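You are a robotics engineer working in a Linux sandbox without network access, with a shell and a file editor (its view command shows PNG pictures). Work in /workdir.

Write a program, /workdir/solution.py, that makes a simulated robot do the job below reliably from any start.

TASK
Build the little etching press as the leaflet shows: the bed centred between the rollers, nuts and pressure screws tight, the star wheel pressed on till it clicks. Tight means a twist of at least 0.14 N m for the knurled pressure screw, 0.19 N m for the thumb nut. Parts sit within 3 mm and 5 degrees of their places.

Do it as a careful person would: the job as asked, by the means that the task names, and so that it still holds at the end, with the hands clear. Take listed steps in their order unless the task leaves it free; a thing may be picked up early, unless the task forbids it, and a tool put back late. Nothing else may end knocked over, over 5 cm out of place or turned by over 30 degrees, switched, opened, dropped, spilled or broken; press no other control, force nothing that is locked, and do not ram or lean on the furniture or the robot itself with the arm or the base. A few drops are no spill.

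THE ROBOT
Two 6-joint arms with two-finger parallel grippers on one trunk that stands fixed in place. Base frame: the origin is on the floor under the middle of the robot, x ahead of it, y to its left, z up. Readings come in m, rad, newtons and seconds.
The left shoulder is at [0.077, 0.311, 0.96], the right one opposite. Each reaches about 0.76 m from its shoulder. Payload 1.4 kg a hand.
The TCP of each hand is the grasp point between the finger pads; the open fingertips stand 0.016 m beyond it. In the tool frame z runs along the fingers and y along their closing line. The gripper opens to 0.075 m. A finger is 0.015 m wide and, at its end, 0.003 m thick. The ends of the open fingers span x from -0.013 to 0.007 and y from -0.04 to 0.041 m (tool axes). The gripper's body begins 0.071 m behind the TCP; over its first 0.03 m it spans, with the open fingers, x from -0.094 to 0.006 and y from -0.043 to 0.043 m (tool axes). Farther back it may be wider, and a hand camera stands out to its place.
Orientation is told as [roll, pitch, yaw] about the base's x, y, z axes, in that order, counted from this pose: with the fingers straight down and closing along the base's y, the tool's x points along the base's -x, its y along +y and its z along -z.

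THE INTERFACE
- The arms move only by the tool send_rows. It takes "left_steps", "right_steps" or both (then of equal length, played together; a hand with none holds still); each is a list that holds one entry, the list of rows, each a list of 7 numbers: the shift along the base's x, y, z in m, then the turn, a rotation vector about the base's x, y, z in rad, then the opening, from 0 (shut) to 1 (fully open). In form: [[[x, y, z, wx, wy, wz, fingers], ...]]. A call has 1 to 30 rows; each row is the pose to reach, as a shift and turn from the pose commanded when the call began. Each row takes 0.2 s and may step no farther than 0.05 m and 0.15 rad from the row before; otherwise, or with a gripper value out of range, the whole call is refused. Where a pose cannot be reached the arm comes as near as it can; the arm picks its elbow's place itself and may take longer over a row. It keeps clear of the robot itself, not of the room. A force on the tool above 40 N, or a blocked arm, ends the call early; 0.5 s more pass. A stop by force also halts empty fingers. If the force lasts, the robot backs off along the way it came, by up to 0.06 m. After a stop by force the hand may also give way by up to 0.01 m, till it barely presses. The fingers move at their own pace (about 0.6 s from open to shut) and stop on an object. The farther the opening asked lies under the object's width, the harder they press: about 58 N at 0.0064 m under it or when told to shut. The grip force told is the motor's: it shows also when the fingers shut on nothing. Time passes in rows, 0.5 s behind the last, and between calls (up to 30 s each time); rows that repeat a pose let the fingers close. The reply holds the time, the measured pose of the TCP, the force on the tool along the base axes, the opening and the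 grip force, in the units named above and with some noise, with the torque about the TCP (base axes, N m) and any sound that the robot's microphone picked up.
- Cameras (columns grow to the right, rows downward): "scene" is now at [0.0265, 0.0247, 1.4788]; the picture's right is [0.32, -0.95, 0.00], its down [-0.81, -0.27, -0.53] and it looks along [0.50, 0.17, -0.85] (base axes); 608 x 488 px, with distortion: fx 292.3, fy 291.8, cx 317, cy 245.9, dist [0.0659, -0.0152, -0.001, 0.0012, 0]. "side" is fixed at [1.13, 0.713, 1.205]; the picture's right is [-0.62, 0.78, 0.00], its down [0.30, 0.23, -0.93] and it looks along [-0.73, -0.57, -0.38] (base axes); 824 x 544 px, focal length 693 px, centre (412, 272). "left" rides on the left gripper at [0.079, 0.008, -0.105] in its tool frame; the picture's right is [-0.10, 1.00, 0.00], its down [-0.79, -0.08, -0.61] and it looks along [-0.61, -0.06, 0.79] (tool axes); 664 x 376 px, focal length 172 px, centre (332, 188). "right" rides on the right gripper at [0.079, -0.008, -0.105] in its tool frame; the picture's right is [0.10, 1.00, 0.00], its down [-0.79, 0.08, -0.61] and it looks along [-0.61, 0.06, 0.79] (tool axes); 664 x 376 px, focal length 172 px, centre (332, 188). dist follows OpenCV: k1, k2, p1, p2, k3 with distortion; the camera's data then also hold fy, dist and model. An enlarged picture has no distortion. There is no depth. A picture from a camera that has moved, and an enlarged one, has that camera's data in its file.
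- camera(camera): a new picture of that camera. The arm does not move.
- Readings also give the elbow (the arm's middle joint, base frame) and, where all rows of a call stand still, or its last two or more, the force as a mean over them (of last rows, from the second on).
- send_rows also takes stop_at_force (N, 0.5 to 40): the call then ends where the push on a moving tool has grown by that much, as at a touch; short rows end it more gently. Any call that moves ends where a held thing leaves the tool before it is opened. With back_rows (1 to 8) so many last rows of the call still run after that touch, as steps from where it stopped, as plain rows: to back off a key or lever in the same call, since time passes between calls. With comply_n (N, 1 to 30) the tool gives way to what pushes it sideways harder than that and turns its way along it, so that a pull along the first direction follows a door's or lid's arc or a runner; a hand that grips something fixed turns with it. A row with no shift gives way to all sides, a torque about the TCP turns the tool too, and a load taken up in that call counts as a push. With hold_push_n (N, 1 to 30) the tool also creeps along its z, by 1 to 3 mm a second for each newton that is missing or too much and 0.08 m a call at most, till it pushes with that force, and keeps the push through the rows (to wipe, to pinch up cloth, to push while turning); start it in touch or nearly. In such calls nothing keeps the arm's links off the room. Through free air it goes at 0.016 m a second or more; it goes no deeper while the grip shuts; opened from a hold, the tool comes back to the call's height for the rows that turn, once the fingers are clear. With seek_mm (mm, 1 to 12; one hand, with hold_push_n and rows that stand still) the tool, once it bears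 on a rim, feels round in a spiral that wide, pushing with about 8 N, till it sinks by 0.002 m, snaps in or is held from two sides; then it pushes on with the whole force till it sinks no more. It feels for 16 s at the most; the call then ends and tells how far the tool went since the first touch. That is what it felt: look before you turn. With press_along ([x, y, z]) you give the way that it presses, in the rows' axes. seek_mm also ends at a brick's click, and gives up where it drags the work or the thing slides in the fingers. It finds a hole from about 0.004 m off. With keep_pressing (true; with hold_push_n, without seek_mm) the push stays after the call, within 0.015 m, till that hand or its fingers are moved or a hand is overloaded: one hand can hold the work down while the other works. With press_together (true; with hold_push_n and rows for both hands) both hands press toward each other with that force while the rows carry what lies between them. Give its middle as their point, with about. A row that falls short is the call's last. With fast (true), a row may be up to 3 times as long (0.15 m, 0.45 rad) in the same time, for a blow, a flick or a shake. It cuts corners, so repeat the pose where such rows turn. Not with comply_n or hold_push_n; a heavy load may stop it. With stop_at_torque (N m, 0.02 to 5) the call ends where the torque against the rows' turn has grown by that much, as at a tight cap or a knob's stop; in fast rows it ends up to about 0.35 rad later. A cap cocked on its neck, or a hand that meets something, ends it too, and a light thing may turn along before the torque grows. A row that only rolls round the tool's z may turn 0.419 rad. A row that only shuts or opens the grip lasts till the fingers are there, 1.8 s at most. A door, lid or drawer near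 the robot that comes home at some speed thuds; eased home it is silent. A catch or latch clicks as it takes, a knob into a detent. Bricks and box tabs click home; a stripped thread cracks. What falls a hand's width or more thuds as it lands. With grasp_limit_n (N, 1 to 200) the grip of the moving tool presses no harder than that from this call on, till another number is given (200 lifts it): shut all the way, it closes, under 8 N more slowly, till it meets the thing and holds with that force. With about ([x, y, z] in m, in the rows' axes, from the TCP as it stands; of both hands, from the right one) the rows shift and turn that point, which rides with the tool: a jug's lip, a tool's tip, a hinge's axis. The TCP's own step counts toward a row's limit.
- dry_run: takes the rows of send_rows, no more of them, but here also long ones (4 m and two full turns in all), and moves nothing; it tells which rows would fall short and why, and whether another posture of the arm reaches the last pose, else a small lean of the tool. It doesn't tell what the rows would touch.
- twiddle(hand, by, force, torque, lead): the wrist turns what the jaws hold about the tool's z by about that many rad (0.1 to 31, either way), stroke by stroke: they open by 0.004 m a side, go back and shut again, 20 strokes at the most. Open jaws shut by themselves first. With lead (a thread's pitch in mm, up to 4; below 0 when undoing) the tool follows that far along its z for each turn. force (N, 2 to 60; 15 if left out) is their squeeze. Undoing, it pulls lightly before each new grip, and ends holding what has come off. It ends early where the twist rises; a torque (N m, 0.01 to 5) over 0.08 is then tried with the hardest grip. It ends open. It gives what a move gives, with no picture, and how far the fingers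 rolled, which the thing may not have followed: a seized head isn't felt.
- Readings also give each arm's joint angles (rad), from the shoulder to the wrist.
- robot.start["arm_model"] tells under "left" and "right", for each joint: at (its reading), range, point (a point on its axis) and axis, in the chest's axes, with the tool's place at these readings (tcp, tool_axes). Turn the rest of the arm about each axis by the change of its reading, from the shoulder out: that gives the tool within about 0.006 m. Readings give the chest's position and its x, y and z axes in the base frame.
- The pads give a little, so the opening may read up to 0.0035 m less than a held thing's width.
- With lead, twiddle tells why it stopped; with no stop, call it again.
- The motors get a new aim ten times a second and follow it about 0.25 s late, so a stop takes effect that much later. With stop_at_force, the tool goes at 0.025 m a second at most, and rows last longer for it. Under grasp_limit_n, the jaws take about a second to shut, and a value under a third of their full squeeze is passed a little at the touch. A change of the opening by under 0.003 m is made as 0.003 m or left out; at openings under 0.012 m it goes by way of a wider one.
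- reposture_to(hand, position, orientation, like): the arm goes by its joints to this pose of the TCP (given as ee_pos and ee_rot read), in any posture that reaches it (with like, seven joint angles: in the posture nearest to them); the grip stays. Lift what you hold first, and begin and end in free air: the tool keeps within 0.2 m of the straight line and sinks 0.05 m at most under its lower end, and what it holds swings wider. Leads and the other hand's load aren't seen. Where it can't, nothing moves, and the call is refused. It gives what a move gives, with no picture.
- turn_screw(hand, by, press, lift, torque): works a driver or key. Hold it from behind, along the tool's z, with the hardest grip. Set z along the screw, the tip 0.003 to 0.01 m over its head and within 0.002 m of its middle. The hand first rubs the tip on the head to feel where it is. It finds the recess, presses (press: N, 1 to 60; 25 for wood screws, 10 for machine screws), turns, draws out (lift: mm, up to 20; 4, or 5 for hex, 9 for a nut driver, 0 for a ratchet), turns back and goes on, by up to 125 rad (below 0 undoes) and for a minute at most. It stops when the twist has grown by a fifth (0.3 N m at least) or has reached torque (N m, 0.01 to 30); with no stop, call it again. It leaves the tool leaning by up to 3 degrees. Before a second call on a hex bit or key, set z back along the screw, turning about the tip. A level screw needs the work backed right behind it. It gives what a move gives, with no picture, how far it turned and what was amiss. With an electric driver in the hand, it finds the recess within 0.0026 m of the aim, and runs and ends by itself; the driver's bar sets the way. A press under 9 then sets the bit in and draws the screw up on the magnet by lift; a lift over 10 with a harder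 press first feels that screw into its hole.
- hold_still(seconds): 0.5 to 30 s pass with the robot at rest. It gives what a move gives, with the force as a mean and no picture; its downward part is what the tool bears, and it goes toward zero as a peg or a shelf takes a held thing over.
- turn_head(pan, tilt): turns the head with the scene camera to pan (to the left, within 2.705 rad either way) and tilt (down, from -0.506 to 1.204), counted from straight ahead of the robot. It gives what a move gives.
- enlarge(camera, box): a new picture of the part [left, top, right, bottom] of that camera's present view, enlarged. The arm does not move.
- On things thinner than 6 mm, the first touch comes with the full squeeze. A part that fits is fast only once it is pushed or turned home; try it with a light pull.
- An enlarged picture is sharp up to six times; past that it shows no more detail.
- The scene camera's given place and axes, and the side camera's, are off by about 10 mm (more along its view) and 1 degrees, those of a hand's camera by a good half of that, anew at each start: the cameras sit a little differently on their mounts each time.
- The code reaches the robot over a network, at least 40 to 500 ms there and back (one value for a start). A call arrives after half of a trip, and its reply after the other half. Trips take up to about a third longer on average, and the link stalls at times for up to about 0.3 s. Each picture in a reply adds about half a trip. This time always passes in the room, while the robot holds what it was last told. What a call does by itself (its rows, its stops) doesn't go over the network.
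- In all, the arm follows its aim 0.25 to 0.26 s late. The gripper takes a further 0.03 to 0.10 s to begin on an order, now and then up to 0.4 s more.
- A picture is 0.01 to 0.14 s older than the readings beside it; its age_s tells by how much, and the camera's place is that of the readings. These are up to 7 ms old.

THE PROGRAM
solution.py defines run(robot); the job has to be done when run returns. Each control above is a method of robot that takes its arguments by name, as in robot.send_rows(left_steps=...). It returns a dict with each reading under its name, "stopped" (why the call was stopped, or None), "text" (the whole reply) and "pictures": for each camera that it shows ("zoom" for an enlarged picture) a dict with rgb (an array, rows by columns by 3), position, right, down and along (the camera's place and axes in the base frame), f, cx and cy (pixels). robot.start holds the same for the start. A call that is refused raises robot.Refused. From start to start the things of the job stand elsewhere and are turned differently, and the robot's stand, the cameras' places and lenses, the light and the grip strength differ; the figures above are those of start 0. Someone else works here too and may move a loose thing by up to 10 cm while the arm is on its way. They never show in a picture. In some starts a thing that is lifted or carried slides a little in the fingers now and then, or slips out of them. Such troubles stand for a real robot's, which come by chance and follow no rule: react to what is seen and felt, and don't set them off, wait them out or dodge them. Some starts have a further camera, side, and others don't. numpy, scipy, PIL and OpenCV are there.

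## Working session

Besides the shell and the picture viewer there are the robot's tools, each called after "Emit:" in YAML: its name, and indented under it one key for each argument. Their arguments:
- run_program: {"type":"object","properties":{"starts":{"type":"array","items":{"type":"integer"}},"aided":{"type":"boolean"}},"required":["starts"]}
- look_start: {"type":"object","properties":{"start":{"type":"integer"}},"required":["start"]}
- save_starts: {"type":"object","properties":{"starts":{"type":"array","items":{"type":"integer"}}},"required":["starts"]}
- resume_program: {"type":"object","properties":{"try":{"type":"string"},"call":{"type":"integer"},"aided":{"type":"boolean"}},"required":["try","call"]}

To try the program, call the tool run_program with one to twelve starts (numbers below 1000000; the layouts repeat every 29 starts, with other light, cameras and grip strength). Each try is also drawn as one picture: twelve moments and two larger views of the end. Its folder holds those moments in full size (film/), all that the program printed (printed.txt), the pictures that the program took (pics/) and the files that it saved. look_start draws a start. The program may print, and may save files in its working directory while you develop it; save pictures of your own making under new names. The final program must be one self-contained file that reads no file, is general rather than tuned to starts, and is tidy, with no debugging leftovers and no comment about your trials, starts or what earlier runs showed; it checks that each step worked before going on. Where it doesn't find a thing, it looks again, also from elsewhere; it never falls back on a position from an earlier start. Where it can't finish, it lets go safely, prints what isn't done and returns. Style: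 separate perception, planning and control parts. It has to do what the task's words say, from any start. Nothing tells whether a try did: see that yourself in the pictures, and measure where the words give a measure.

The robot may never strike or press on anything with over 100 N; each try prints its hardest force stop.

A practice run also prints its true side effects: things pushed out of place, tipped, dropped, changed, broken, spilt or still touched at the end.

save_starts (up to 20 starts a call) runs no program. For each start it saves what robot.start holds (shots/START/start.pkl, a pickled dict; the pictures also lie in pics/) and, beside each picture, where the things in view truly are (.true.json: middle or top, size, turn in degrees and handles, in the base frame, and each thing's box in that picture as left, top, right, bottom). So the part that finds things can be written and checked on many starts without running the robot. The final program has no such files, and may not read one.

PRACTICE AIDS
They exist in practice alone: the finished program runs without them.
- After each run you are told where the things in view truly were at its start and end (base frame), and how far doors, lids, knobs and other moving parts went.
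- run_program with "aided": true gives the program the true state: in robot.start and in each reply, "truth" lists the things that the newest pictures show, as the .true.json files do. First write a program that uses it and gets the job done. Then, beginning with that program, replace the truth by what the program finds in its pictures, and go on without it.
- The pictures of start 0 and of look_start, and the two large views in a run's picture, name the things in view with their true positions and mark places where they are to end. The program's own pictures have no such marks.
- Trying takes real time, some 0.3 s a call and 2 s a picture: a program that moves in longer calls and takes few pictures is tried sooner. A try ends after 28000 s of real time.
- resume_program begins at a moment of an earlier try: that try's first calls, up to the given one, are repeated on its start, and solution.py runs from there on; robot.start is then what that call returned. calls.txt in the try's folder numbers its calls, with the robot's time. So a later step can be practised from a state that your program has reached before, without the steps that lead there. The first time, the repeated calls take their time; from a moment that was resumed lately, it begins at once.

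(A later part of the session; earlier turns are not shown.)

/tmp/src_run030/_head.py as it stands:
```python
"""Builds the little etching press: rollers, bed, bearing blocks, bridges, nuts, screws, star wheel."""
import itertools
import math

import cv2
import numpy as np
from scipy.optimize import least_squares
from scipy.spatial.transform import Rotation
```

```bash
cd /workdir; cat src/_head.py src/a_geometry.py src/c_parts.py
```

```text
"""Builds the little etching press: rollers, bed, bearing blocks, bridges, nuts, screws, star wheel."""
import contextlib
import itertools
import math

import cv2
import numpy as np
from scipy.optimize import least_squares
from scipy.spatial.transform import Rotation
# ======================================================================================
# Geometry: rigid transforms and the kinematics of the arms
# ======================================================================================
HANDS = ("left", "right")
EX, EY, EZ = np.eye(3)
FINGERS_DOWN = np.diag([-1.0, 1.0, -1.0])
DEG = math.pi / 180


def unit(v):
    return np.asarray(v, float) / (np.linalg.norm(v) + 1e-12)


def norm(v):
    return float(np.linalg.norm(v))


def wrap(angle, period=2 * math.pi):
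    return (angle + period / 2) % period - period / 2


def rot(vector):
    return cv2.Rodrigues(np.array(vector, float))[0]


def rotvec(matrix):
    return Rotation.from_matrix(matrix[:3, :3]).as_rotvec()


def axis_turn(axis, angle):
    """Rotation about the axis 0, 1 or 2; like most of what follows it also takes arrays."""
    angle = np.asarray(angle, float)
    i, j = (axis + 1) % 3, (axis + 2) % 3
    m = np.zeros(angle.shape + (3, 3))
    m[..., axis, axis] = 1
    m[..., i, i] = m[..., j, j] = np.cos(angle)
    m[..., j, i] = np.sin(angle)
    m[..., i, j] = -m[..., j, i]
    return m


def rot_x(angle):
    return axis_turn(0, angle)


def rot_y(angle):
    return axis_turn(1, angle)


def rot_z(angle):
    return axis_turn(2, angle)


def pose(rotation=np.eye(3), position=(0, 0, 0)):
    m = np.zeros(np.broadcast_shapes(np.shape(rotation)[:-2], np.shape(position)[:-1]) + (4, 4))
    m[..., :3, :3], m[..., :3, 3], m[..., 3, 3] = rotation, position, 1
    return m


def shift(x=0.0, y=0.0, z=0.0):
    return pose(position=(x, y, z))


def moved(m, vector):
    return pose(m[..., :3, :3], m[..., :3, 3] + vector)


def flat_pose(x, y, z, yaw):
    return pose(rot_z(yaw), (x, y, z))


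def yaw_of(m):
    return np.arctan2(m[..., 1, 0], m[..., 0, 0])


def inverse(m):
    back = np.swapaxes(m[..., :3, :3], -1, -2)
    return pose(back, -(back @ m[..., :3, 3:])[..., 0])


def apply(m, points):
    if m.ndim > 2:
        return points @ np.swapaxes(m[..., :3, :3], -1, -2) + m[..., None, :3, 3]
    return np.asarray(points, float) @ m[:3, :3].T + m[:3, 3]


def twist_pose(x):
    """The pose made of a shift x[:3] and a rotation vector x[3:]."""
    return pose(rot(x[3:6]), x[:3])


def pose_twist(m):
    return np.r_[m[:3, 3], rotvec(m)]


def adjoint(m):
    """Carries twists from the frame m into the frame that m is given in."""
    r = m[:3, :3]
    return np.block([[r, np.cross(m[:3, 3], r.T).T], [np.zeros((3, 3)), r]])


def between(a, b, shares):
    """Poses on the straight way from a to b."""
    turn = rotvec(b[:3, :3] @ a[:3, :3].T)
    return np.array([pose(rot(s * turn) @ a[:3, :3], a[:3, 3] + s * (b[:3, 3] - a[:3, 3])) for s in shares])


def apart(a, b):
    """The distance and the angle between poses."""
    cosine = ((a[..., :3, :3] * b[..., :3, :3]).sum((-1, -2)) - 1) / 2
    return np.linalg.norm(a[..., :3, 3] - b[..., :3, 3], axis=-1), np.arccos(np.clip(cosine, -1, 1))


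def turned_about(m, point, vector):
    r = rot(vector)
    return pose(r @ m[:3, :3], point + r @ (m[:3, 3] - point))


def angle_between(a, b):
    return math.acos(float(np.clip(unit(a) @ unit(b), -1, 1)))


def turn_onto(a, b):
    """The shortest rotation vector that takes the direction a to b."""
    return unit(np.cross(a, b)) * angle_between(a, b)


JOINT_LOW = np.array([-2.58, -1.536, 0.36, -1.536, 0.035, -2.059])
JOINT_HIGH = np.array([3.02, 2.059, 3.054, 1.536, 3.107, 2.059])
UPPER_ARM, FOREARM, WRIST_DROP = 0.264, (0.245, 0.06), 0.074
TOOL_OFFSET, TOOL_LENGTH = 0.044, 0.1663
STRAIGHT_ELBOW = math.atan2(FOREARM[1], FOREARM[0])


def side_of(hand):
    return 1 if hand == "left" else -1


def shoulder_of(hand):
    return np.array([0.06, 0.3 * side_of(hand), 0.96])


def link_poses(hand, q):
    """Frames of the six joints, from the shoulder out, and of the tool."""
    s, h, q = side_of(hand), math.pi / 2, np.moveaxis(q, -1, 0)
    steps = (pose(rot_z(-s * q[0]), shoulder_of(hand)), pose(rot_y(q[1]), (0.02, 0, 0)),
             pose(rot_y(q[2] - h), (0, 0, UPPER_ARM)), pose(rot_y(q[3] - h), (FOREARM[0], 0, FOREARM[1])),
             pose(rot_x(s * (q[4] - h)), (0, 0, -WRIST_DROP)), pose(rot_z(s * q[5])),
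             pose(FINGERS_DOWN, (-TOOL_OFFSET, 0, -TOOL_LENGTH)))
    return list(itertools.accumulate(steps, np.matmul))


def tool_pose(hand, q):
    return link_poses(hand, q)[-1]


def joint_angles(hand, m):
    """Inverse kinematics with the elbow up. Beyond the arm's length the elbow's angle is under straight."""
    s = side_of(hand)
    wrist = m[..., :3, 3] - TOOL_OFFSET * m[..., :3, 0] - TOOL_LENGTH * m[..., :3, 2] - shoulder_of(hand)
    bearing = np.arctan2(wrist[..., 1], wrist[..., 0])
    local = rot_z(-bearing) @ m[..., :3, :3] @ FINGERS_DOWN
    pitch = np.arctan2(local[..., 0, 2], local[..., 2, 2])
    lean = -np.arcsin(np.clip(local[..., 1, 2], -1, 1))
    roll = yaw_of(rot_x(-lean) @ rot_y(-pitch) @ local)
    r = np.hypot(wrist[..., 0], wrist[..., 1]) - 0.02 + WRIST_DROP * np.sin(pitch)
    z = wrist[..., 2] + WRIST_DROP * np.cos(pitch)
    fore = math.hypot(*FOREARM)
    cosine = (r * r + z * z - UPPER_ARM ** 2 - fore ** 2) / (2 * UPPER_ARM * fore)
    bend = np.arccos(np.clip(cosine, -1, 1)) - np.maximum(cosine - 1, 0)
    q2 = np.arctan2(r, z) - np.arctan2(fore * np.sin(bend), UPPER_ARM + fore * np.cos(bend))
    q3 = bend + STRAIGHT_ELBOW
    return np.stack([-s * bearing, q2, q3, wrap(pitch - q2 - q3 + math.pi), s * lean + math.pi / 2, s * roll], -1)


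def joint_margin(q):
    """How far, in rad, the joints are from their limits and the elbow from nearly straight."""
    return np.minimum(q - JOINT_LOW, JOINT_HIGH - q).min(-1)


class Chain:
    """An arm as it truly is: its joints stand off their readings, and its foot off its place."""

    def __init__(self, hand, offsets=np.zeros(6), foot=np.zeros(6)):
        self.hand, self.offsets, self.shoulder = hand, offsets, shoulder_of(hand)
        self.base = shift(*self.shoulder) @ twist_pose(foot) @ shift(*-self.shoulder)

    def links(self, q):
        return [self.base @ m for m in link_poses(self.hand, q + self.offsets)]

    def tool(self, q):
        return self.base @ tool_pose(self.hand, q + self.offsets)

    def joints(self, tool):
        return joint_angles(self.hand, inverse(self.base) @ tool) - self.offsets

    def margin(self, q):
        return np.minimum(joint_margin(q), joint_margin(q + self.offsets))

    def bearing(self, point):
        return math.atan2(point[1] - self.shoulder[1], point[0] - self.shoulder[0])

    def jacobian(self, q, point):
        """How a point, given in the tool's frame, shifts and how the tool turns with each joint."""
        s, links = side_of(self.hand), self.links(q)
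        axes = np.array([link[:3, :3] @ axis for link, axis in zip(links, (-s * EZ, EY, EY, EY, s * EX, s * EZ))])
        levers = apply(links[-1], point) - [link[:3, 3] for link in links[:6]]
        return np.c_[np.cross(axes, levers), axes].T


def read_pose(reply, hand):
    return pose(Rotation.from_euler("xyz", reply[hand + "_ee_rot"]).as_matrix() @ FINGERS_DOWN, reply[hand + "_ee_pos"])
# ======================================================================================
# The kit and the gripper: shapes for seeing, solids for planning. Sizes are in mm.
# ======================================================================================
def stand_mesh():
    side = [(80, 14.5), (80, 23.5), (66, 33.6), (57.2, 51), (54.1, 79), (54.1, 149.9), (9.4, 149.9), (6.4, 146.9)]
    side += arc(0, 71.3, 6.4, 0, -60, 2)
    plate = prism(side + [(0, 64.9)] + [(-x, z) for x, z in side[::-1]], -7, 7, 0.9)
    window = prism(arc(30, 117.6, 11.1, 0, 180, 5) + arc(30, 71.5, 11.1, 180, 360, 5), -7, 7, 0.9, hole=True)
    stud = lathe([(2.85, 149.9), (2.85, 168.6), (1.9, 170.2)], 12)
    post = lathe([(4.8, 14.5), (4.8, 82.4)], 12)
    half = join(join(plate, window, window.at(mm(-60))).at(mm(0, 59) @ UPRIGHT), stud.at(mm(44, 59)),
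                stud.at(mm(-44, 59)), prism(rectangle(6, 46.2, 1.5, 1), 82.4, 88.9).at(mm(84)),
                post.at(mm(84, 34)), post.at(mm(84, -34)))
    return join(half, half.at(HALF_TURN), prism(rectangle(112, 66, 6.7), 2.5, 14.5, 1.1))


def roller_mesh(end):
    return lathe([(5, -end), (5.8, 0.8 - end), (5.8, -50.1), (7.8, -50.1), (7.8, -45), (18, -45), (18, 45), (7.8, 45),
                  (7.8, 50.1), (5.8, 50.1), (5.8, 65.2), (5, 66)], 28).at(Z_TO_Y)


def bed_mesh():
    handle = prism(rectangle(5, 25, 1.5, 1), 5, 21.7, 1).at(mm(104))
    return join(prism(rectangle(110, 50.5, 3), 0, 5), handle, handle.at(HALF_TURN))


def block_mesh():
    side = [(4.75, 0), (6.05, 1.25), (6.05, 26.75), (4.75, 28)]
    web = prism(side + [(-x, z) for x, z in side[::-1]], -7.5, 7.5).at(UPRIGHT)
    flange = prism(rectangle(13, 2), 3.1, 25, 0.75).at(mm(0, 9.5))
    return join(web, flange, flange.at(HALF_TURN))


def bridge_mesh():
    hole = lathe([(3.42, 0), (3.42, 11.55), (3.87, 12)], 14, hole=True)
    return join(prism(rectangle(55, 10.95, 4), 0, 12, 0.55), hole.at(mm(44)), hole.at(mm(-44)),
                lathe([(9.4, 12), (9.4, 15.5), (8.9, 16)], 20),
                lathe([(4.05, 12), (4.05, 15.55), (4.5, 16)], 16, hole=True)).softened()


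def nut_mesh():
    return join(lathe([(7.44, 0), (7.44, 5.05), (12.95, 5.05), (12.95, 14.72), (12.67, 15)], 28),
                lathe([(3.4, 0), (3.4, 14.6), (3.8, 15)], 14, hole=True)).softened()


def screw_mesh():
    return lathe([(3, 0), (3.85, 1), (3.85, 18.9), (7.75, 18.9), (7.75, 21.8), (3.85, 21.8), (3.85, 38.5), (14.4, 38.5),
                  (14.4, 50.8)], 28)


def wheel_mesh():
    spoke = join(lathe([(3.5, 12), (3.5, 50.5)], 12).at(Z_TO_X), ball(7.75).at(mm(54.5))).at(mm(0, 0, 7.5))
    return join(lathe([(13, 0.5), (13, 25), (11, 27)], 24), *(spoke.at(m) for m in turns(4)))


def cradle_mesh():
    top = [(70, 14), (50, 14), (38, 2), (26, 14)]
    rail = prism([(70, 0)] + top + [(-x, z) for x, z in top[::-1]] + [(-70, 0)], -5, 5).at(mm(0, 36) @ UPRIGHT)
    return join(rail, rail.at(HALF_TURN), prism(rectangle(10, 31), 0, 6))


def fingers_mesh(width):
    stations = ((-61.5, -90.4, 21.6), (-52.6, -88.4, 20.7), (-46.6, -70.9, 18.9), (-38.6, -52.4, 16),
                (-28.6, -44.2, 12.4), (-18.6, -35.8, 8.7), (-8.6, -27.3, 5.9), (1.4, -18.8, 4.9),
                (11.9, -6.1, 3.6), (13.4, -3.7, 2.6))
    halves = []
    for way in (1, -1):
        rings = []
        for z, back, thickness in stations:
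            front, inner = 5.6 + 0.0143 * (13.4 - z), 500 * width - 0.2 + 0.05 * (13.4 - z)
            ring = [(front, inner + thickness), (back, inner + thickness), (back, inner), (front, inner)]
            rings.append([(x / 1000, way * y / 1000, z / 1000) for x, y in ring[::way]])
        halves.append(loft(rings))
    both = join(*halves)
    low = both.ends[:, :, 2].min(1) > -0.055
    return Mesh(both.corners, both.normals, both.signs, both.ends[low], both.sides[low], both.sharp[low] & False)


def gripper_screen(width):
    return join(fingers_mesh(width), prism(rectangle(50, 45), -140, -62).at(mm(-44))).without_edges()


def turns(count, axis=2):
    return pose(axis_turn(axis, np.arange(count) * 2 * math.pi / count))


def box(x, y, z, radius=0.0, frame=np.eye(4)):
    """A solid from the ranges of its core along x, y, z, grown by radius across z."""
    spans = np.array([x, y, z], float) / 1000
    return frame @ shift(*spans.mean(1)), np.ptp(spans, axis=1) / 2, radius / 1000


def rod(radius, low, high, frame=np.eye(4)):
    return box((0, 0), (0, 0), (low, high), radius, frame)


def both_ways(*solids):
    return [(m @ frame, half, radius) for frame, half, radius in solids for m in turns(2)]


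PINCH, NAIL = np.array([0.001, 0.0, 0.007]), np.array([0.004, 0.0, 0.0145])


def pinches(points, yaws, tilts, by=PINCH):
    """Tool poses that bring a place between the fingertips to the points (mm) at the angles given (degrees)."""
    yaw, tilt = (a.ravel() * DEG for a in np.meshgrid(yaws, tilts, indexing="ij"))
    axes = rot_z(yaw) @ rot_y(-tilt) @ FINGERS_DOWN
    return np.concatenate([pose(axes, np.array(point) / 1000 - axes @ by) for point in points])


class Kind:
    """What is known of a sort of part.

    patch: the colour, the least and the most area (mm2) and the height (mm) of the patch that gives it away.
    alike: the turns that leave it the same. axis: the one that it is round about.
    grasps: the tool poses that hold it, at the opening width. rest: its origin's height as it is laid out."""

    def __init__(self, name, count, mesh, solids, patch=None, alike=turns(2), axis=None, grasps=None, width=0, rest=0):
        self.name, self.count, self.mesh, self.solids, self.patch = name, count, mesh, solids, patch
        self.alike, self.axis, self.grasps, self.width, self.rest = alike, axis, grasps, width / 1000, rest / 1000
        corners = mesh.corners.reshape(-1, 3)
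        self.bounds = np.array(list(itertools.product(*zip(corners.min(0), corners.max(0)))))
        self.middle = self.bounds.mean(0)
        self.radius = float(np.linalg.norm(corners - self.middle, axis=1).max())

    def nearest(self, at, near):
        """The pose that looks the same as at and is turned least from near."""
        if self.axis is None or self is WHEEL:
            return at
        spin = rotvec(at[:3, :3].T @ near[:3, :3])[self.axis]
        return at @ pose(axis_turn(self.axis, spin))

    def squared(self, grip):
        """The pose in the tool's frame in which both pads lie flat against the part, if grip is near it."""
        if self.axis is None:
            across, centres = grip[:3, :3] @ self.grasps[0][:3, 1], apply(self.alike @ self.grasps[0], PINCH[None])[:, 0]
        else:
            across, centres = EY - grip[1, self.axis] * grip[:3, self.axis], np.zeros((1, 3))
        turn = turn_onto(across * np.sign(across[1]), EY)
        flat = turned_about(grip, PINCH, turn)
        off = min(apply(flat, centres)[:, 1], key=abs)
        return moved(flat, -off * EY) if norm(turn) < 0.12 and abs(off) < 0.004 else grip


TILTS, STEEP_TILTS = np.arange(-10, 51, 5), np.arange(-10, 61, 5)
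ROLLER_GRASPS = pinches([(0, y, 3) for y in range(-16, 17, 4)], (90, -90), np.arange(15, 41, 5))
STAND = Kind("stand", 1, stand_mesh(), both_ways(
    box((-54, 54), (52, 66), (0, 150)), box((-80, 80), (52, 66), (0, 34)), box((78, 90), (-46, 46), (0, 89)),
    rod(5, 150, 172, mm(44, 59)), rod(5, 150, 172, mm(-44, 59))) + [box((-112, 112), (-66, 66), (0, 15))],
    ("green", 9000, 50000, 50))
DRIVE_ROLLER = Kind("long drive roller", 1, roller_mesh(90.3), [rod(18, -45, 45, Z_TO_Y), rod(6, -90, 66, Z_TO_Y)],
                    ("steel", 500, 3500, 8), turns(48, 1), 1, ROLLER_GRASPS, 36, 25)
PRESSURE_ROLLER = Kind("short pressure roller", 1, roller_mesh(66),
                       [rod(18, -45, 45, Z_TO_Y), rod(6, -66, 66, Z_TO_Y)], ("steel", 500, 3500, 8),
                       np.concatenate([turns(48, 1), HALF_TURN @ turns(48, 1)]), 1, ROLLER_GRASPS, 36, 25)
BED = Kind("bed", 1, bed_mesh(),
           [box((-110, 110), (-50, 50), (0, 5))] + both_ways(box((99, 109), (-25, 25), (0, 22))),
           ("brown", 7000, 30000, 5), grasps=pinches([(-104, 0, 19)], (90, -90), TILTS), width=10)
BLOCK = Kind("bearing block", 2, block_mesh(), [box((-13, 13), (-11.5, 11.5), (0, 28))], ("brass", 120, 1600, 14),
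             grasps=pinches([(0, 0, 24.5)], (0,), TILTS), width=23)
BRIDGE = Kind("bridge", 2, bridge_mesh(), [box((-51, 51), (-7, 7), (0, 11), 4), rod(9.5, 0, 16)],
              ("red", 500, 4000, 9), grasps=pinches([(x, 0, 11.5) for x in (0, -22, -44)], (0,), TILTS[:-1]), width=22)
NUT = Kind("thumb nut", 4, nut_mesh(), [rod(13, 5, 15), rod(7.6, 0, 5)], ("brass", 120, 1600, 10), turns(36), 2,
           pinches([(0, 0, 11)], (0,), STEEP_TILTS), 26)
SCREW = Kind("pressure screw", 2, screw_mesh(), [rod(14.7, 39, 51), rod(4, 0, 39), rod(8, 17, 21)],
             ("black", 300, 1400, 45), turns(36), 2, pinches([(0, 0, 45)], (0,), STEEP_TILTS), 29, 2)
WHEEL = Kind("star wheel", 1, wheel_mesh(), [rod(13, 0, 27)] + both_ways(
    rod(3.5, 0, 50, mm(0, 0, 7.5) @ Z_TO_X), rod(3.5, 0, 50, mm(0, 0, 7.5) @ Z_TO_Y),
    rod(7.7, 0, 15.5, mm(54.5)), rod(7.7, 0, 15.5, mm(0, 54.5))), ("green", 250, 1400, 16), turns(36), 2,
    pinches([(0, 0, 24)], (0,), TILTS), 26)
HOLDER = Kind("screw holder", 1, prism(rectangle(52, 22, 3.5, 2), 0, 19.5), [box((-52, 52), (-22, 22), (0, 20))])
CRADLE = Kind("roller cradle", 1, cradle_mesh(),
              both_ways(box((-70, 70), (31, 41), (0, 14))) + [box((-10, 10), (-31, 31), (0, 6))])
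MAKESHIFT_GRASPS = {
    BLOCK: (pinches([(0, 0, 20)], range(0, 180, 15), range(0, 56, 5)), 0.048),
    BRIDGE: (np.concatenate([pinches([(0, 0, 12)], range(0, 180, 15), range(0, 56, 5), NAIL),
                             pinches([(-48, 0, 3)], range(-24, 25, 8), range(30, 51, 5), NAIL)]), 0.04)}
PARTS = (DRIVE_ROLLER, PRESSURE_ROLLER, BED, BLOCK, BRIDGE, NUT, SCREW, WHEEL)
```

```bash
cd /workdir; cat src/k_arm.py src/l_worker.py
```

```text
# ======================================================================================
# Control: one soft arm with friction in its joints
# ======================================================================================
FULL_OPENING = 0.075
STIFFNESS = np.array([80.0, 80.0, 80.0, 10.0, 10.0, 10.0])
FRICTION_LAG = np.array([0.006, 0.004, 0.006, 0.007, 0.01, 0.008])
LAG_BY_LEVER, SAG_BY_LEVER = np.array([0, 0.047, 0.022, 0.055, 0.08, 0]), np.array([0, 0.014, 0.013, 0.06, 0.1, 0])
HAND_CENTRE = np.array([-0.044, 0, -0.1])
DRAG = np.array([0, 0, 0, 0.13, 0.13, 0.13])
ROW_TIME = 0.2
SHOULDER_JOINT = np.eye(6)[1]
SCATTER = np.array([0.0025, 0.004, 0.0045, 0.0035, 0.0025, 0.002])
JOINT_SETS = [np.array(chosen) for chosen in itertools.product((False, True), repeat=6)][1:]


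class Arm:
    """Follows postures. Each aim leads its posture by the joint's friction, by what the load bends it, and
    by the time (DRAG) that the wrist's joints trail the others."""

    def __init__(self, robot, hand, calibration):
        self.robot, self.hand, self.calibration = robot, hand, calibration
        self.bias, self.lead = np.zeros(6), np.zeros(6)
        self.load, self.held, self.grip = (np.zeros(3), 0.0), None, None
        self._read(robot.start)
        self.command, self.opening = read_pose(robot.start, hand), self.width

    def _read(self, reply):
        self.reply, self.q = reply, joint_angles(self.hand, read_pose(reply, self.hand))
        self.width, self.heard = reply[self.hand + "_gripper_width"], str(reply.get("heard", ""))
        self.force, self.moment = (np.array(reply[self.hand + key]) for key in ("_contact_force", "_moment"))

    @property
    def chain(self):
        return self.calibration.chain(self.hand)

    @property
    def tool(self):
        return self.chain.tool(self.q)

    def _play(self, poses, openings, **options):
        """Sends commanded poses as rows; tells whether all of them ran."""
        rows, last = [], self.command
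        for m, opening in zip(poses, openings):
            distance, angle = apart(last, m)
            count = int(max(distance / 0.049, angle / 0.147) / (3 if options.get("fast") else 1)) + 1
            rows += [(step, opening) for step in between(last, m, np.arange(1, count + 1) / count)]
            last = m
        for first in range(0, len(rows), 30):
            batch, origin = rows[first:first + 30], self.command
            steps = [np.r_[m[:3, 3] - origin[:3, 3], rotvec(m[:3, :3] @ origin[:3, :3].T),
                           np.clip(opening / FULL_OPENING, 0, 1)].tolist() for m, opening in batch]
            self._read(self.robot.send_rows(**{self.hand + "_steps": [steps]}, **options))
            self.command, self.opening = batch[-1]
            if self.reply["stopped"]:
                self._anchor()
                return False
        return True

    def _anchor(self):
        """A stop leaves the commanded pose unknown, so the pose that the arm is in is commanded anew."""
        self.command, heard = read_pose(self.reply, self.hand), self.heard
        place, turn, joints = (self.reply[self.hand + key] for key in ("_ee_pos", "_ee_rot", "_joint angles"))
        with contextlib.suppress(self.robot.Refused):
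            self._read(self.robot.reposture_to(hand=self.hand, position=place, orientation=turn, like=joints))
        self.heard += heard

    def bend(self, q, point, force, moment=(0, 0, 0)):
        """How far the aims must lead for the tool to exert this force at a point of its own, and this moment."""
        return self.chain.jacobian(q, point).T @ np.r_[force, moment] / STIFFNESS

    def follow(self, postures, opening=None, lead=0.0, free=True, hold=1, **options):
        """Goes through the postures, one a row. lead is added to the aims; free means that nothing is touched."""
        postures = np.array(list(postures) + [postures[-1]] * hold)
        ways, way, anchor = [], np.zeros(6), self.q
        for q in postures:
            going = np.abs(q - anchor) > 0.0012
            way, anchor = np.where(going, np.sign(q - anchor), way), np.where(going, q, anchor)
            ways.append(way)
        point, weight = self.load
        levers = np.array([self.chain.jacobian(q, HAND_CENTRE)[2] for q in postures])
        sag = SAG_BY_LEVER * levers + np.array([self.bend(q, point, weight * EZ) for q in postures])
        lag = (FRICTION_LAG + LAG_BY_LEVER * np.abs(levers)) * np.array(ways)
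        lead = np.concatenate([lead, np.repeat(lead[-1:], hold, 0)]) if np.ndim(lead) == 2 else lead
        speeds = np.zeros_like(postures)
        speeds[:-1] = (postures[1:] - np.r_[[self.q], postures[:-2]][:len(postures) - 1]) / (2 * ROW_TIME)
        aims = np.clip(postures + self.bias + lag + DRAG * speeds + sag + lead,
                       JOINT_LOW - [0, 0, 0.06, 0, 0, 0], JOINT_HIGH)
        opening, self.lead = self.opening if opening is None else opening, np.broadcast_to(lead, aims.shape)[-1]
        ran = self._play(tool_pose(self.hand, aims), np.broadcast_to(opening, len(aims)), **options)
        if ran and free:
            trust = 0.35 if len(postures) < 9 else 0.15
            self.bias += trust * np.clip(postures[-1] - self.q, -0.012, 0.012) * np.abs(way)
        return ran

    def glide(self, path, pace=0.04, **options):
        """Goes along a path at up to pace metres a row, easing in and out."""
        path = np.array(path)
        run = path_lengths(self.chain, path)
        count = int(run[-1] / pace) + 3
        speeds = np.minimum(np.minimum(np.arange(1, count + 1) / 2, np.arange(count, 0, -1) / 4), 1)
        while speeds.sum() * pace < run[-1]:
            speeds = np.insert(speeds, np.argmax(speeds), 1)
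        return self.follow(resampled(path, run, run[-1] * np.cumsum(speeds) / speeds.sum()), **options)

    def straight(self, goal, pace=0.015, **options):
        path = self.chain.joints(between(self.tool, goal, np.linspace(0, 1, 9)))
        return self.glide(np.clip(path, JOINT_LOW, JOINT_HIGH), pace, **options)

    def press(self, goal, point, force, rows=3, **options):
        """Goes the short way to a tool pose and bears on what is there with a force at a point of the tool."""
        shares = np.arange(1, rows + 1)[:, None] / rows
        q = self.chain.joints(goal)
        lead = self.lead + shares * (self.bend(q, point, force) - self.lead)
        return self.follow(self.q + shares * (q - self.q), lead=lead, free=False, **options)

    def dipped(self, tool, point, drop):
        """The tool pose after the shoulder alone has let a point of the tool sink: the steadiest way down."""
        q = self.chain.joints(tool)
        return self.chain.tool(q - SHOULDER_JOINT * drop / self.chain.jacobian(q, point)[2, 1])

    def nudge(self, goal, point, slack):
        """One correction toward a tool pose by those joints that help more than their scatter harms.

        slack tells how much each of the point's shifts and the tool's turns matters; false if none helps."""
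        now = self.tool
        error = slack @ np.r_[apply(goal, point) - apply(now, point), rotvec(goal[:3, :3] @ now[:3, :3].T)]
        slopes = slack @ self.chain.jacobian(self.q, point)
        best = max(error @ error, 1.0) * 0.9, None
        for chosen in JOINT_SETS:
            some, step = slopes[:, chosen], np.zeros(6)
            step[chosen] = np.linalg.solve(some.T @ some + np.eye(chosen.sum()) / 0.05 ** 2, some.T @ error)
            cost = ((error - slopes @ step) ** 2).sum() + 0.5 * ((some * SCATTER[chosen]) ** 2).sum()
            if cost < best[0] and np.abs(step[chosen]).min() > 0.0013:
                best = cost, step
        if error @ error < 1 or best[1] is None:
            return False
        self.follow([self.q + 0.6 * best[1], self.q + best[1]])
        return True

    def settle(self, goal, point, slack, tries=5):
        for _ in range(tries):
            if not self.nudge(goal, point, slack):
                break

    def set_fingers(self, opening, **options):
        """Moves the fingers while the joints rest."""
        rows = int(abs(opening - self.width) / 0.02) + 2
        return self.follow([self.q] * rows, opening, free=False, hold=0, **options)


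def slackness(shifts, turns_, axes=np.eye(3)):
    """Weights for nudge from the errors (mm, degrees) that may stay along and about the axes."""
    sizes = np.r_[np.array(shifts) / 1000, np.array(turns_) * DEG]
    return np.kron(np.eye(2), axes[:3, :3].T) / sizes[:, None]
# ======================================================================================
# Control: taking parts and seating them
# ======================================================================================
class Mishap(Exception):
    """A move that did not work out."""


ENTRY_GAP, SUNK, HARDEST_GRIP = 0.0035, 0.0035, 200
LEANS = (0, -0.6, 0.6, -1, 1)
SEATED_PLAY = variances([0.002] * 3, [0.02] * 3)
PICK_SLACK = slackness((1, 1, 1), (2, 2, 2))
WEIGHTS = {DRIVE_ROLLER: 2.6, PRESSURE_ROLLER: 2.6, BED: 1.5}


class Worker:
    """The robot's two arms and its eyes at the bench."""

    def __init__(self, robot):
        self.calibration = Calibration(robot.start)
        self.bench = Bench(self.calibration)
        self.eyes = Eyes(robot, self.calibration, self.bench)
        self.arms = {hand: Arm(robot, hand, self.calibration) for hand in HANDS}

    @property
    def chains(self):
        return {hand: arm.chain for hand, arm in self.arms.items()}

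    def move(self, arm, goal, opening=None, spare=0.0):
        """Goes to a posture, over the things on the table."""
        balls = hand_balls(arm.hand, max(arm.width, opening or 0))
        if arm.held:
            balls = np.concatenate([balls, solid_balls(placed_solids(arm.held.kind, arm.grip))])
        path = self.bench.room().route(arm.chain, arm.q, goal, balls + [0, 0, 0, spare])
        if not arm.glide(path, opening=opening):
            raise Mishap(f"the {arm.hand} arm was stopped on its way")

    def park(self, arm):
        if np.abs(arm.q - parked(arm.chain)).max() > 0.15:
            self.move(arm, parked(arm.chain))

    def park_both(self):
        for arm in self.arms.values():
            self.park(arm)

    def travel(self, arm, goal, opening=None, spare=0.0):
        """Moves one arm to the work once the other is out of the way."""
        for other in self.arms.values():
            if other is not arm:
                self.park(other)
        self.move(arm, goal, opening, spare)

    def prepare(self):
        """Finds the stand, learns the errors of arms and cameras from views of it, and finds the parts."""
        bench, eyes = self.bench, self.eyes
        for arm in self.arms.values():
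            arm.glide(densified(arm.chain, [arm.q, parked(arm.chain)], 0.01))
        eyes.turn_head(0.1, 1.0)
        if not eyes.find_stand():
            raise Mishap("the stand is not in sight")
        for arm in self.arms.values():
            views = viewpoints(arm.chain, self.calibration.mount(arm.hand), bench.room(),
                               apply(bench.stand, STAND.middle), (0.27, 0.33), bench.table + 0.21)
            for q, opening in zip(varied(views, arm.q, 6), (0.075, 0.055, 0.035, 0.02, 0.045, 0.075)):
                self.travel(arm, q, opening, 0.015)
                eyes.track_fingers(arm)
                eyes.track_stand(eyes.shot_of(arm, STAND, bench.stand, 0.02))
            self.park(arm)
        self.calibration.pin_stand()
        self.look_round()

    def look_round(self):
        """With the arms out of sight, brings the bench up to date from the head."""
        eyes = self.eyes
        self.park_both()
        if eyes.follow_stand(None) is None and not eyes.find_stand_again():
            raise Mishap("the stand is not in sight")
        shots = eyes.overview()
        eyes.drop_moved(shots)
        eyes.add_missing(None, shots)
        eyes.add_carriers()
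        self.bench.note_ground()

    def search(self):
        """Looks with the hands' cameras for the parts that are lacking, first behind the stand."""
        bench = self.bench
        targets = [apply(bench.stand, point) for point in ((0.17, 0, 0), (0.1, 0.14, 0), (0.1, -0.14, 0))]
        targets += [(x, y, bench.table) for x, y in ((0.55, -0.3), (0.55, 0.35), (0.33, -0.1), (0.33, 0.2))]
        for target, arm in itertools.product(np.array(targets), self.arms.values()):
            if not bench.lacking():
                break
            q = lookout(bench, arm.chain, self.calibration.mount(arm.hand), target)
            if q is not None and not arm.held:
                self.travel(arm, q, FULL_OPENING, 0.01)
                shot = self.eyes.shot(arm, target + np.array(list(itertools.product((-0.12, 0.12), (-0.12, 0.12), [0]))))
                self.eyes.add_missing(arm, [shot])

    def recover(self):
        """After a mishap: lets go of what is not truly held, draws the hands away and looks again."""
        for arm in self.arms.values():
            if arm.held and not self.eyes.in_hand(arm, self.eyes.shot_of(arm, arm.held.kind, arm.tool @ arm.grip)):
                self.bench.things.remove(arm.held)
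                arm.held, arm.load = None, (np.zeros(3), 0.0)
            if arm.tool[2, 3] < self.bench.table + 0.25:
                arm.set_fingers(0.0 if arm.held else max(arm.width + RELEASE_SPARE, 0.03))
                arm.straight(arm.chain.tool(raised(arm.chain, arm.q, arm.tool[2, 3] + 0.03)), 0.01, free=False)
        self.look_round()

    def take(self, transfer):
        """Picks up a loose part; returns the arm that holds it."""
        arm, thing, grasp, kind = self.arms[transfer.hand], transfer.thing, transfer.grasp, transfer.thing.kind
        self.travel(arm, arm.chain.joints(moved(thing.at @ grasp, PICK_HOVER * EZ)), transfer.opening)
        for height, look in ((0.022, self.eyes.relocate), (0.0, self.eyes.confirm), (0.0, self.eyes.confirm)):
            if not look(arm, thing):
                self.bench.things.remove(thing)
                raise Mishap(f"the {kind.name} is not where it was")
            goal = moved(thing.at @ grasp, height * EZ)
            if apart(goal, arm.tool)[0] > 0.004:
                arm.straight(goal, 0.01)
            arm.settle(goal, PINCH, PICK_SLACK, 4 if height == 0 else 0)
            log('take',height,(pose_twist(inverse(goal)@arm.tool)*1000).round(1),arm.force)
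        arm.set_fingers(0.0, grasp_limit_n=HARDEST_GRIP)
        log('width',arm.width,arm.force)
        least, most = (0.008, 0.04) if transfer.makeshift else (kind.width - 0.005, kind.width + 0.003)
        if not least < arm.width < most:
            raise Mishap(f"the fingers missed the {kind.name}")
        arm.held, arm.grip, thing.carried = thing, inverse(arm.tool) @ thing.at, True
        arm.load = apply(arm.grip, kind.middle), WEIGHTS.get(kind, 0.0)
        goal = moved(arm.tool, PICK_HOVER * EZ)
        arm.straight(goal, 0.01)
        log('lifted',(pose_twist(inverse(goal)@arm.tool)*1000).round(1),arm.force,arm.moment,(arm.q-arm.chain.joints(goal))*1000)
        if not self.eyes.in_hand(arm, self.eyes.shot_of(arm, kind, arm.tool @ arm.grip)) and not transfer.makeshift:
            raise Mishap(f"the {kind.name} is not in the hand")
        return arm

    def set_down(self, arm, spot):
        """Leaves the held part at a spot on the table."""
        kind = arm.held.kind
        grasps = kind.alike @ inverse(arm.grip)
        goal = spot @ grasps[middling(resting_ease(self.bench.room(), arm.chain, spot, grasps, arm.width + RELEASE_SPARE))]
        self.travel(arm, arm.chain.joints(moved(goal, PICK_HOVER * EZ)))
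        arm.straight(moved(goal, 0.006 * EZ), 0.01)
        arm.straight(moved(goal, -0.004 * EZ), 0.004, free=False)
        log('down',(pose_twist(inverse(goal)@arm.tool)*1000).round(1),arm.force)
        thing = self.release(arm, PICK_HOVER * EZ)
        thing.at = spot
        if not self.eyes.relocate(arm, thing):
            self.bench.things.remove(thing)
            raise Mishap(f"the {kind.name} did not stay where it was put")

    def seen_stand(self, arm):
        stand = self.eyes.follow_stand(arm)
        if stand is None:
            raise Mishap("the stand is not where it was")
        return stand

    def sight(self, arm, seat, stand):
        """From one close picture the grip anew, and the stand's pose as it bears on the seat."""
        kind = seat.kind
        reach = np.maximum(np.abs(kind.bounds) * 1.3, 0.026) * np.sign(kind.bounds - kind.middle) * [1, 1, 0]
        around = apply(moved(stand @ seat.at, stand[:3, :3] @ seat.out * (seat.entry - 0.026)), reach)
        shot = self.eyes.shot(arm, np.concatenate([around, apply(arm.tool @ arm.grip, kind.bounds)]))
        if not self.eyes.in_hand(arm, shot):
            raise Mishap(f"the {kind.name} is not in the hand")
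        shot.near[1] = kind.mesh.without_edges().at(inverse(self.calibration.mount(arm.hand)) @ arm.grip)
        seen = self.eyes.stand_nearby(shot, stand)
        if seen is None:
            return self.seen_stand(arm)
        return self.eyes.studs(shot, seen) if kind is NUT else seen

    def line_up(self, arm, seat, turn, stand, aside=np.zeros(3)):
        """Brings the held part to just before the seat's entry; returns the stand's pose as seen from there."""
        for _ in range(5):
            stand = self.sight(arm, seat, stand)
            out, point = stand[:3, :3] @ seat.out, arm.grip[:3, 3]
            throat = moved(stand @ seat.at @ turn @ inverse(arm.grip), seat.throat * out + aside)
            before_it = seat.entry + ENTRY_GAP - seat.throat
            goal = arm.dipped(throat, point, -before_it) if seat.upright else moved(throat, before_it * out)
            log('line',rel(arm,seat,turn,stand,seat.entry+ENTRY_GAP))
            before = arm.tool
            if apart(goal, arm.tool)[0] > 0.004:
                arm.straight(goal, 0.006)
            arm.settle(goal, point, slackness(*seat.slack, stand))
            log('  ->',rel(arm,seat,turn,stand,seat.entry+ENTRY_GAP))
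            if norm(apply(before, point) - apply(arm.tool, point)) < 0.0025:
                break
        return stand

    def height(self, arm, seat, stand):
        """How far the held part is from its seat, along the way there."""
        return apply(inverse(stand @ seat.at), (arm.tool @ arm.grip)[:3, 3])[2]

    def asides(self, arm):
        """Shifts of the aim for one try after another: mostly along the camera's view, where it sees worst."""
        view = (arm.tool @ self.calibration.mount(arm.hand))[:3, 2]
        deep = unit(view * [1, 1, 0])
        return [(deep * far + np.cross(EZ, deep) * wide) / 1000 for far, wide in
                ((0, 0), (0, 0), (0, 0), (-0.9, 0), (0.9, 0), (0, 0.7), (0, -0.7), (-1.8, 0), (1.8, 0))]

    def bring(self, arm, seat):
        """Carries the held part to the seat's hover; returns the turn that it will sit in."""
        stand, turn = self.bench.stand, seating_turn(self.bench, arm.chain, seat, arm.grip)
        goal = moved(stand @ seat.at @ turn @ inverse(arm.grip), stand[:3, :3] @ seat.out * seat.hover)
        self.travel(arm, arm.chain.joints(goal))
        return turn

    def coax(self, arm, seat, stand, height):
        """Bears on the held part, straight down and to either side; tells whether it sank below a height."""
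        for lean in LEANS:
            if self.height(arm, seat, stand) > height:
                push = 3 * (lean * stand[:3, 0] - EZ)
                arm.press(moved(arm.tool, 0.0006 * push), arm.grip[:3, 3], push)
                log('coax', lean, self.height(arm, seat, stand) * 1000, arm.force)
        return self.height(arm, seat, stand) <= height

    def lower(self, arm, seat, turn, stand):
        """Lowers the held part in stages; tells whether it got as far as the hand can take it."""
        home, point = stand @ seat.at @ turn @ inverse(arm.grip), arm.grip[:3, 3]
        heights = np.arange(0, seat.fall + 0.004, 0.002)
        gaps_, _ = self.bench.room().clearance(arm.chain, arm.chain.joints(moved(home, heights[:, None] * EZ)),
                                               hand_balls(arm.hand, arm.width + RELEASE_SPARE))
        last = max(heights[gaps_ < 0.001] + 0.002, default=0) if seat.fall else 0
        drop = self.height(arm, seat, stand) - seat.throat + SUNK + 0.002
        arm.press(arm.dipped(arm.tool, point, drop), point, np.zeros(3), 4)
        log('dip',rel(arm,seat,turn,stand),arm.force)
        if not self.coax(arm, seat, stand, seat.throat - SUNK):
            return False
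        for height in list(np.arange(seat.throat - 0.014, last + 0.008, -0.03)) + [last + 0.003]:
            arm.straight(moved(home, height * EZ), 0.005, free=False, stop_at_force=10)
            log('lower',height,rel(arm,seat,turn,stand),arm.force)
            if not self.coax(arm, seat, stand, min(height + 0.008, seat.throat - SUNK - 0.004)):
                return False
        if seat.kind is BED:
            arm.settle(arm.dipped(home, point, -0.003), point, slackness(*seat.slack, stand), 3)
            arm.press(arm.dipped(arm.tool, point, self.height(arm, seat, stand) + 0.001), point, np.zeros(3))
            log('bed',rel(arm,seat,turn,stand),arm.force)
        for force in (0, 2, 4):
            if self.height(arm, seat, stand) > last + 0.001:
                arm.press(moved(home, last * EZ), point, -force * EZ)
                log('press',force,rel(arm,seat,turn,stand),arm.force)
        x, y, z = apply(inverse(stand @ seat.at), apply(arm.tool, point))
        return z < max(last, seat.fall) + 0.006 and math.hypot(x, y) < 0.007 and arm.width > seat.kind.width - 0.005

    def draw_back(self, arm, seat, stand):
        """Takes the held part out of the seat again, to a little before its entry."""
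        out = stand[:3, :3] @ seat.out
        arm.straight(moved(arm.tool, (seat.entry + 0.007 - self.height(arm, seat, stand)) * out), 0.008, free=False)

    def release(self, arm, way):
        """Opens the fingers a little and draws the hand back by a shift."""
        thing, arm.held, arm.load = arm.held, None, (np.zeros(3), 0.0)
        thing.at, thing.carried = arm.tool @ arm.grip, False
        arm.follow([arm.q], free=False, hold=0)
        arm.set_fingers(arm.width + RELEASE_SPARE + 0.001)
        arm.straight(moved(arm.tool, way), 0.012)
        return thing

    def set_in(self, arm, seat):
        """Lowers the held part into a seat where it rests by its weight."""
        turn = self.bring(arm, seat)
        stand = self.seen_stand(arm)
        for aside in self.asides(arm)[1:]:
            stand = self.line_up(arm, seat, turn, stand, aside)
            if self.lower(arm, seat, turn, stand):
                break
            self.draw_back(arm, seat, stand)
        else:
            raise Mishap(f"the {seat.kind.name} does not go in")
        thing = self.release(arm, seat.hover * EZ)
        thing.at, thing.fitted = seat.at, True
        self.true_up(arm, thing, seat)

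    def survey(self, arm, thing, seat):
        """Where a camera sees a fitted part and its seat; one that doesn't show counts as where it was felt."""
        home = self.seen_stand(arm) @ seat.at
        shot = self.eyes.shot_of(arm, thing.kind, home)
        screen = shot.screen(self.bench, thing.kind, home, [thing])
        at = self.eyes.closely(shot, thing.kind.mesh, home, SEATED_PLAY, screen, 0.012)
        log('seated', None if at is None else (pose_twist(inverse(home) @ at) * 1000).round(1))
        return home if at is None else pose(home[:3, :3], at[:3, 3]), home

    def true_up(self, arm, thing, seat):
        """While a part is seen to be off its seat, takes hold of it again and moves it there."""
        limits = [0.0016 if thing.kind is BED else 0.0035, 0.0035, 0.003]
        for _ in range(5):
            at, home = self.survey(arm, thing, seat)
            if (np.abs(apply(inverse(home), at[:3, 3])) < limits).all():
                return
            transfer = regrasp(self.bench, self.chains, thing, at)
            if transfer is None:
                break
            arm = self.arms[transfer.hand]
            self.travel(arm, arm.chain.joints(moved(at @ transfer.grasp, PICK_HOVER * EZ)), transfer.opening)
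            at, home = self.survey(arm, thing, seat)
            arm.straight(at @ transfer.grasp, 0.01)
            arm.settle(at @ transfer.grasp, PINCH, PICK_SLACK)
            arm.set_fingers(0.0, grasp_limit_n=HARDEST_GRIP)
            for force in (0, 1, 2, 4, 6):
                at, home = self.survey(arm, thing, seat)
                way = home[:3, :3] @ (apply(inverse(home), at[:3, 3]) * ([-1, 0, 0] if thing.kind is BED else -1))
                if norm(way) < 0.5 * limits[0]:
                    break
                arm.press(moved(arm.tool, way), PINCH, force * unit(way))
            arm.follow([arm.q], free=False, hold=0)
            arm.set_fingers(transfer.opening)
            arm.straight(moved(arm.tool, PICK_HOVER * EZ), 0.012)
        raise Mishap(f"the {thing.kind.name} does not sit true")
```

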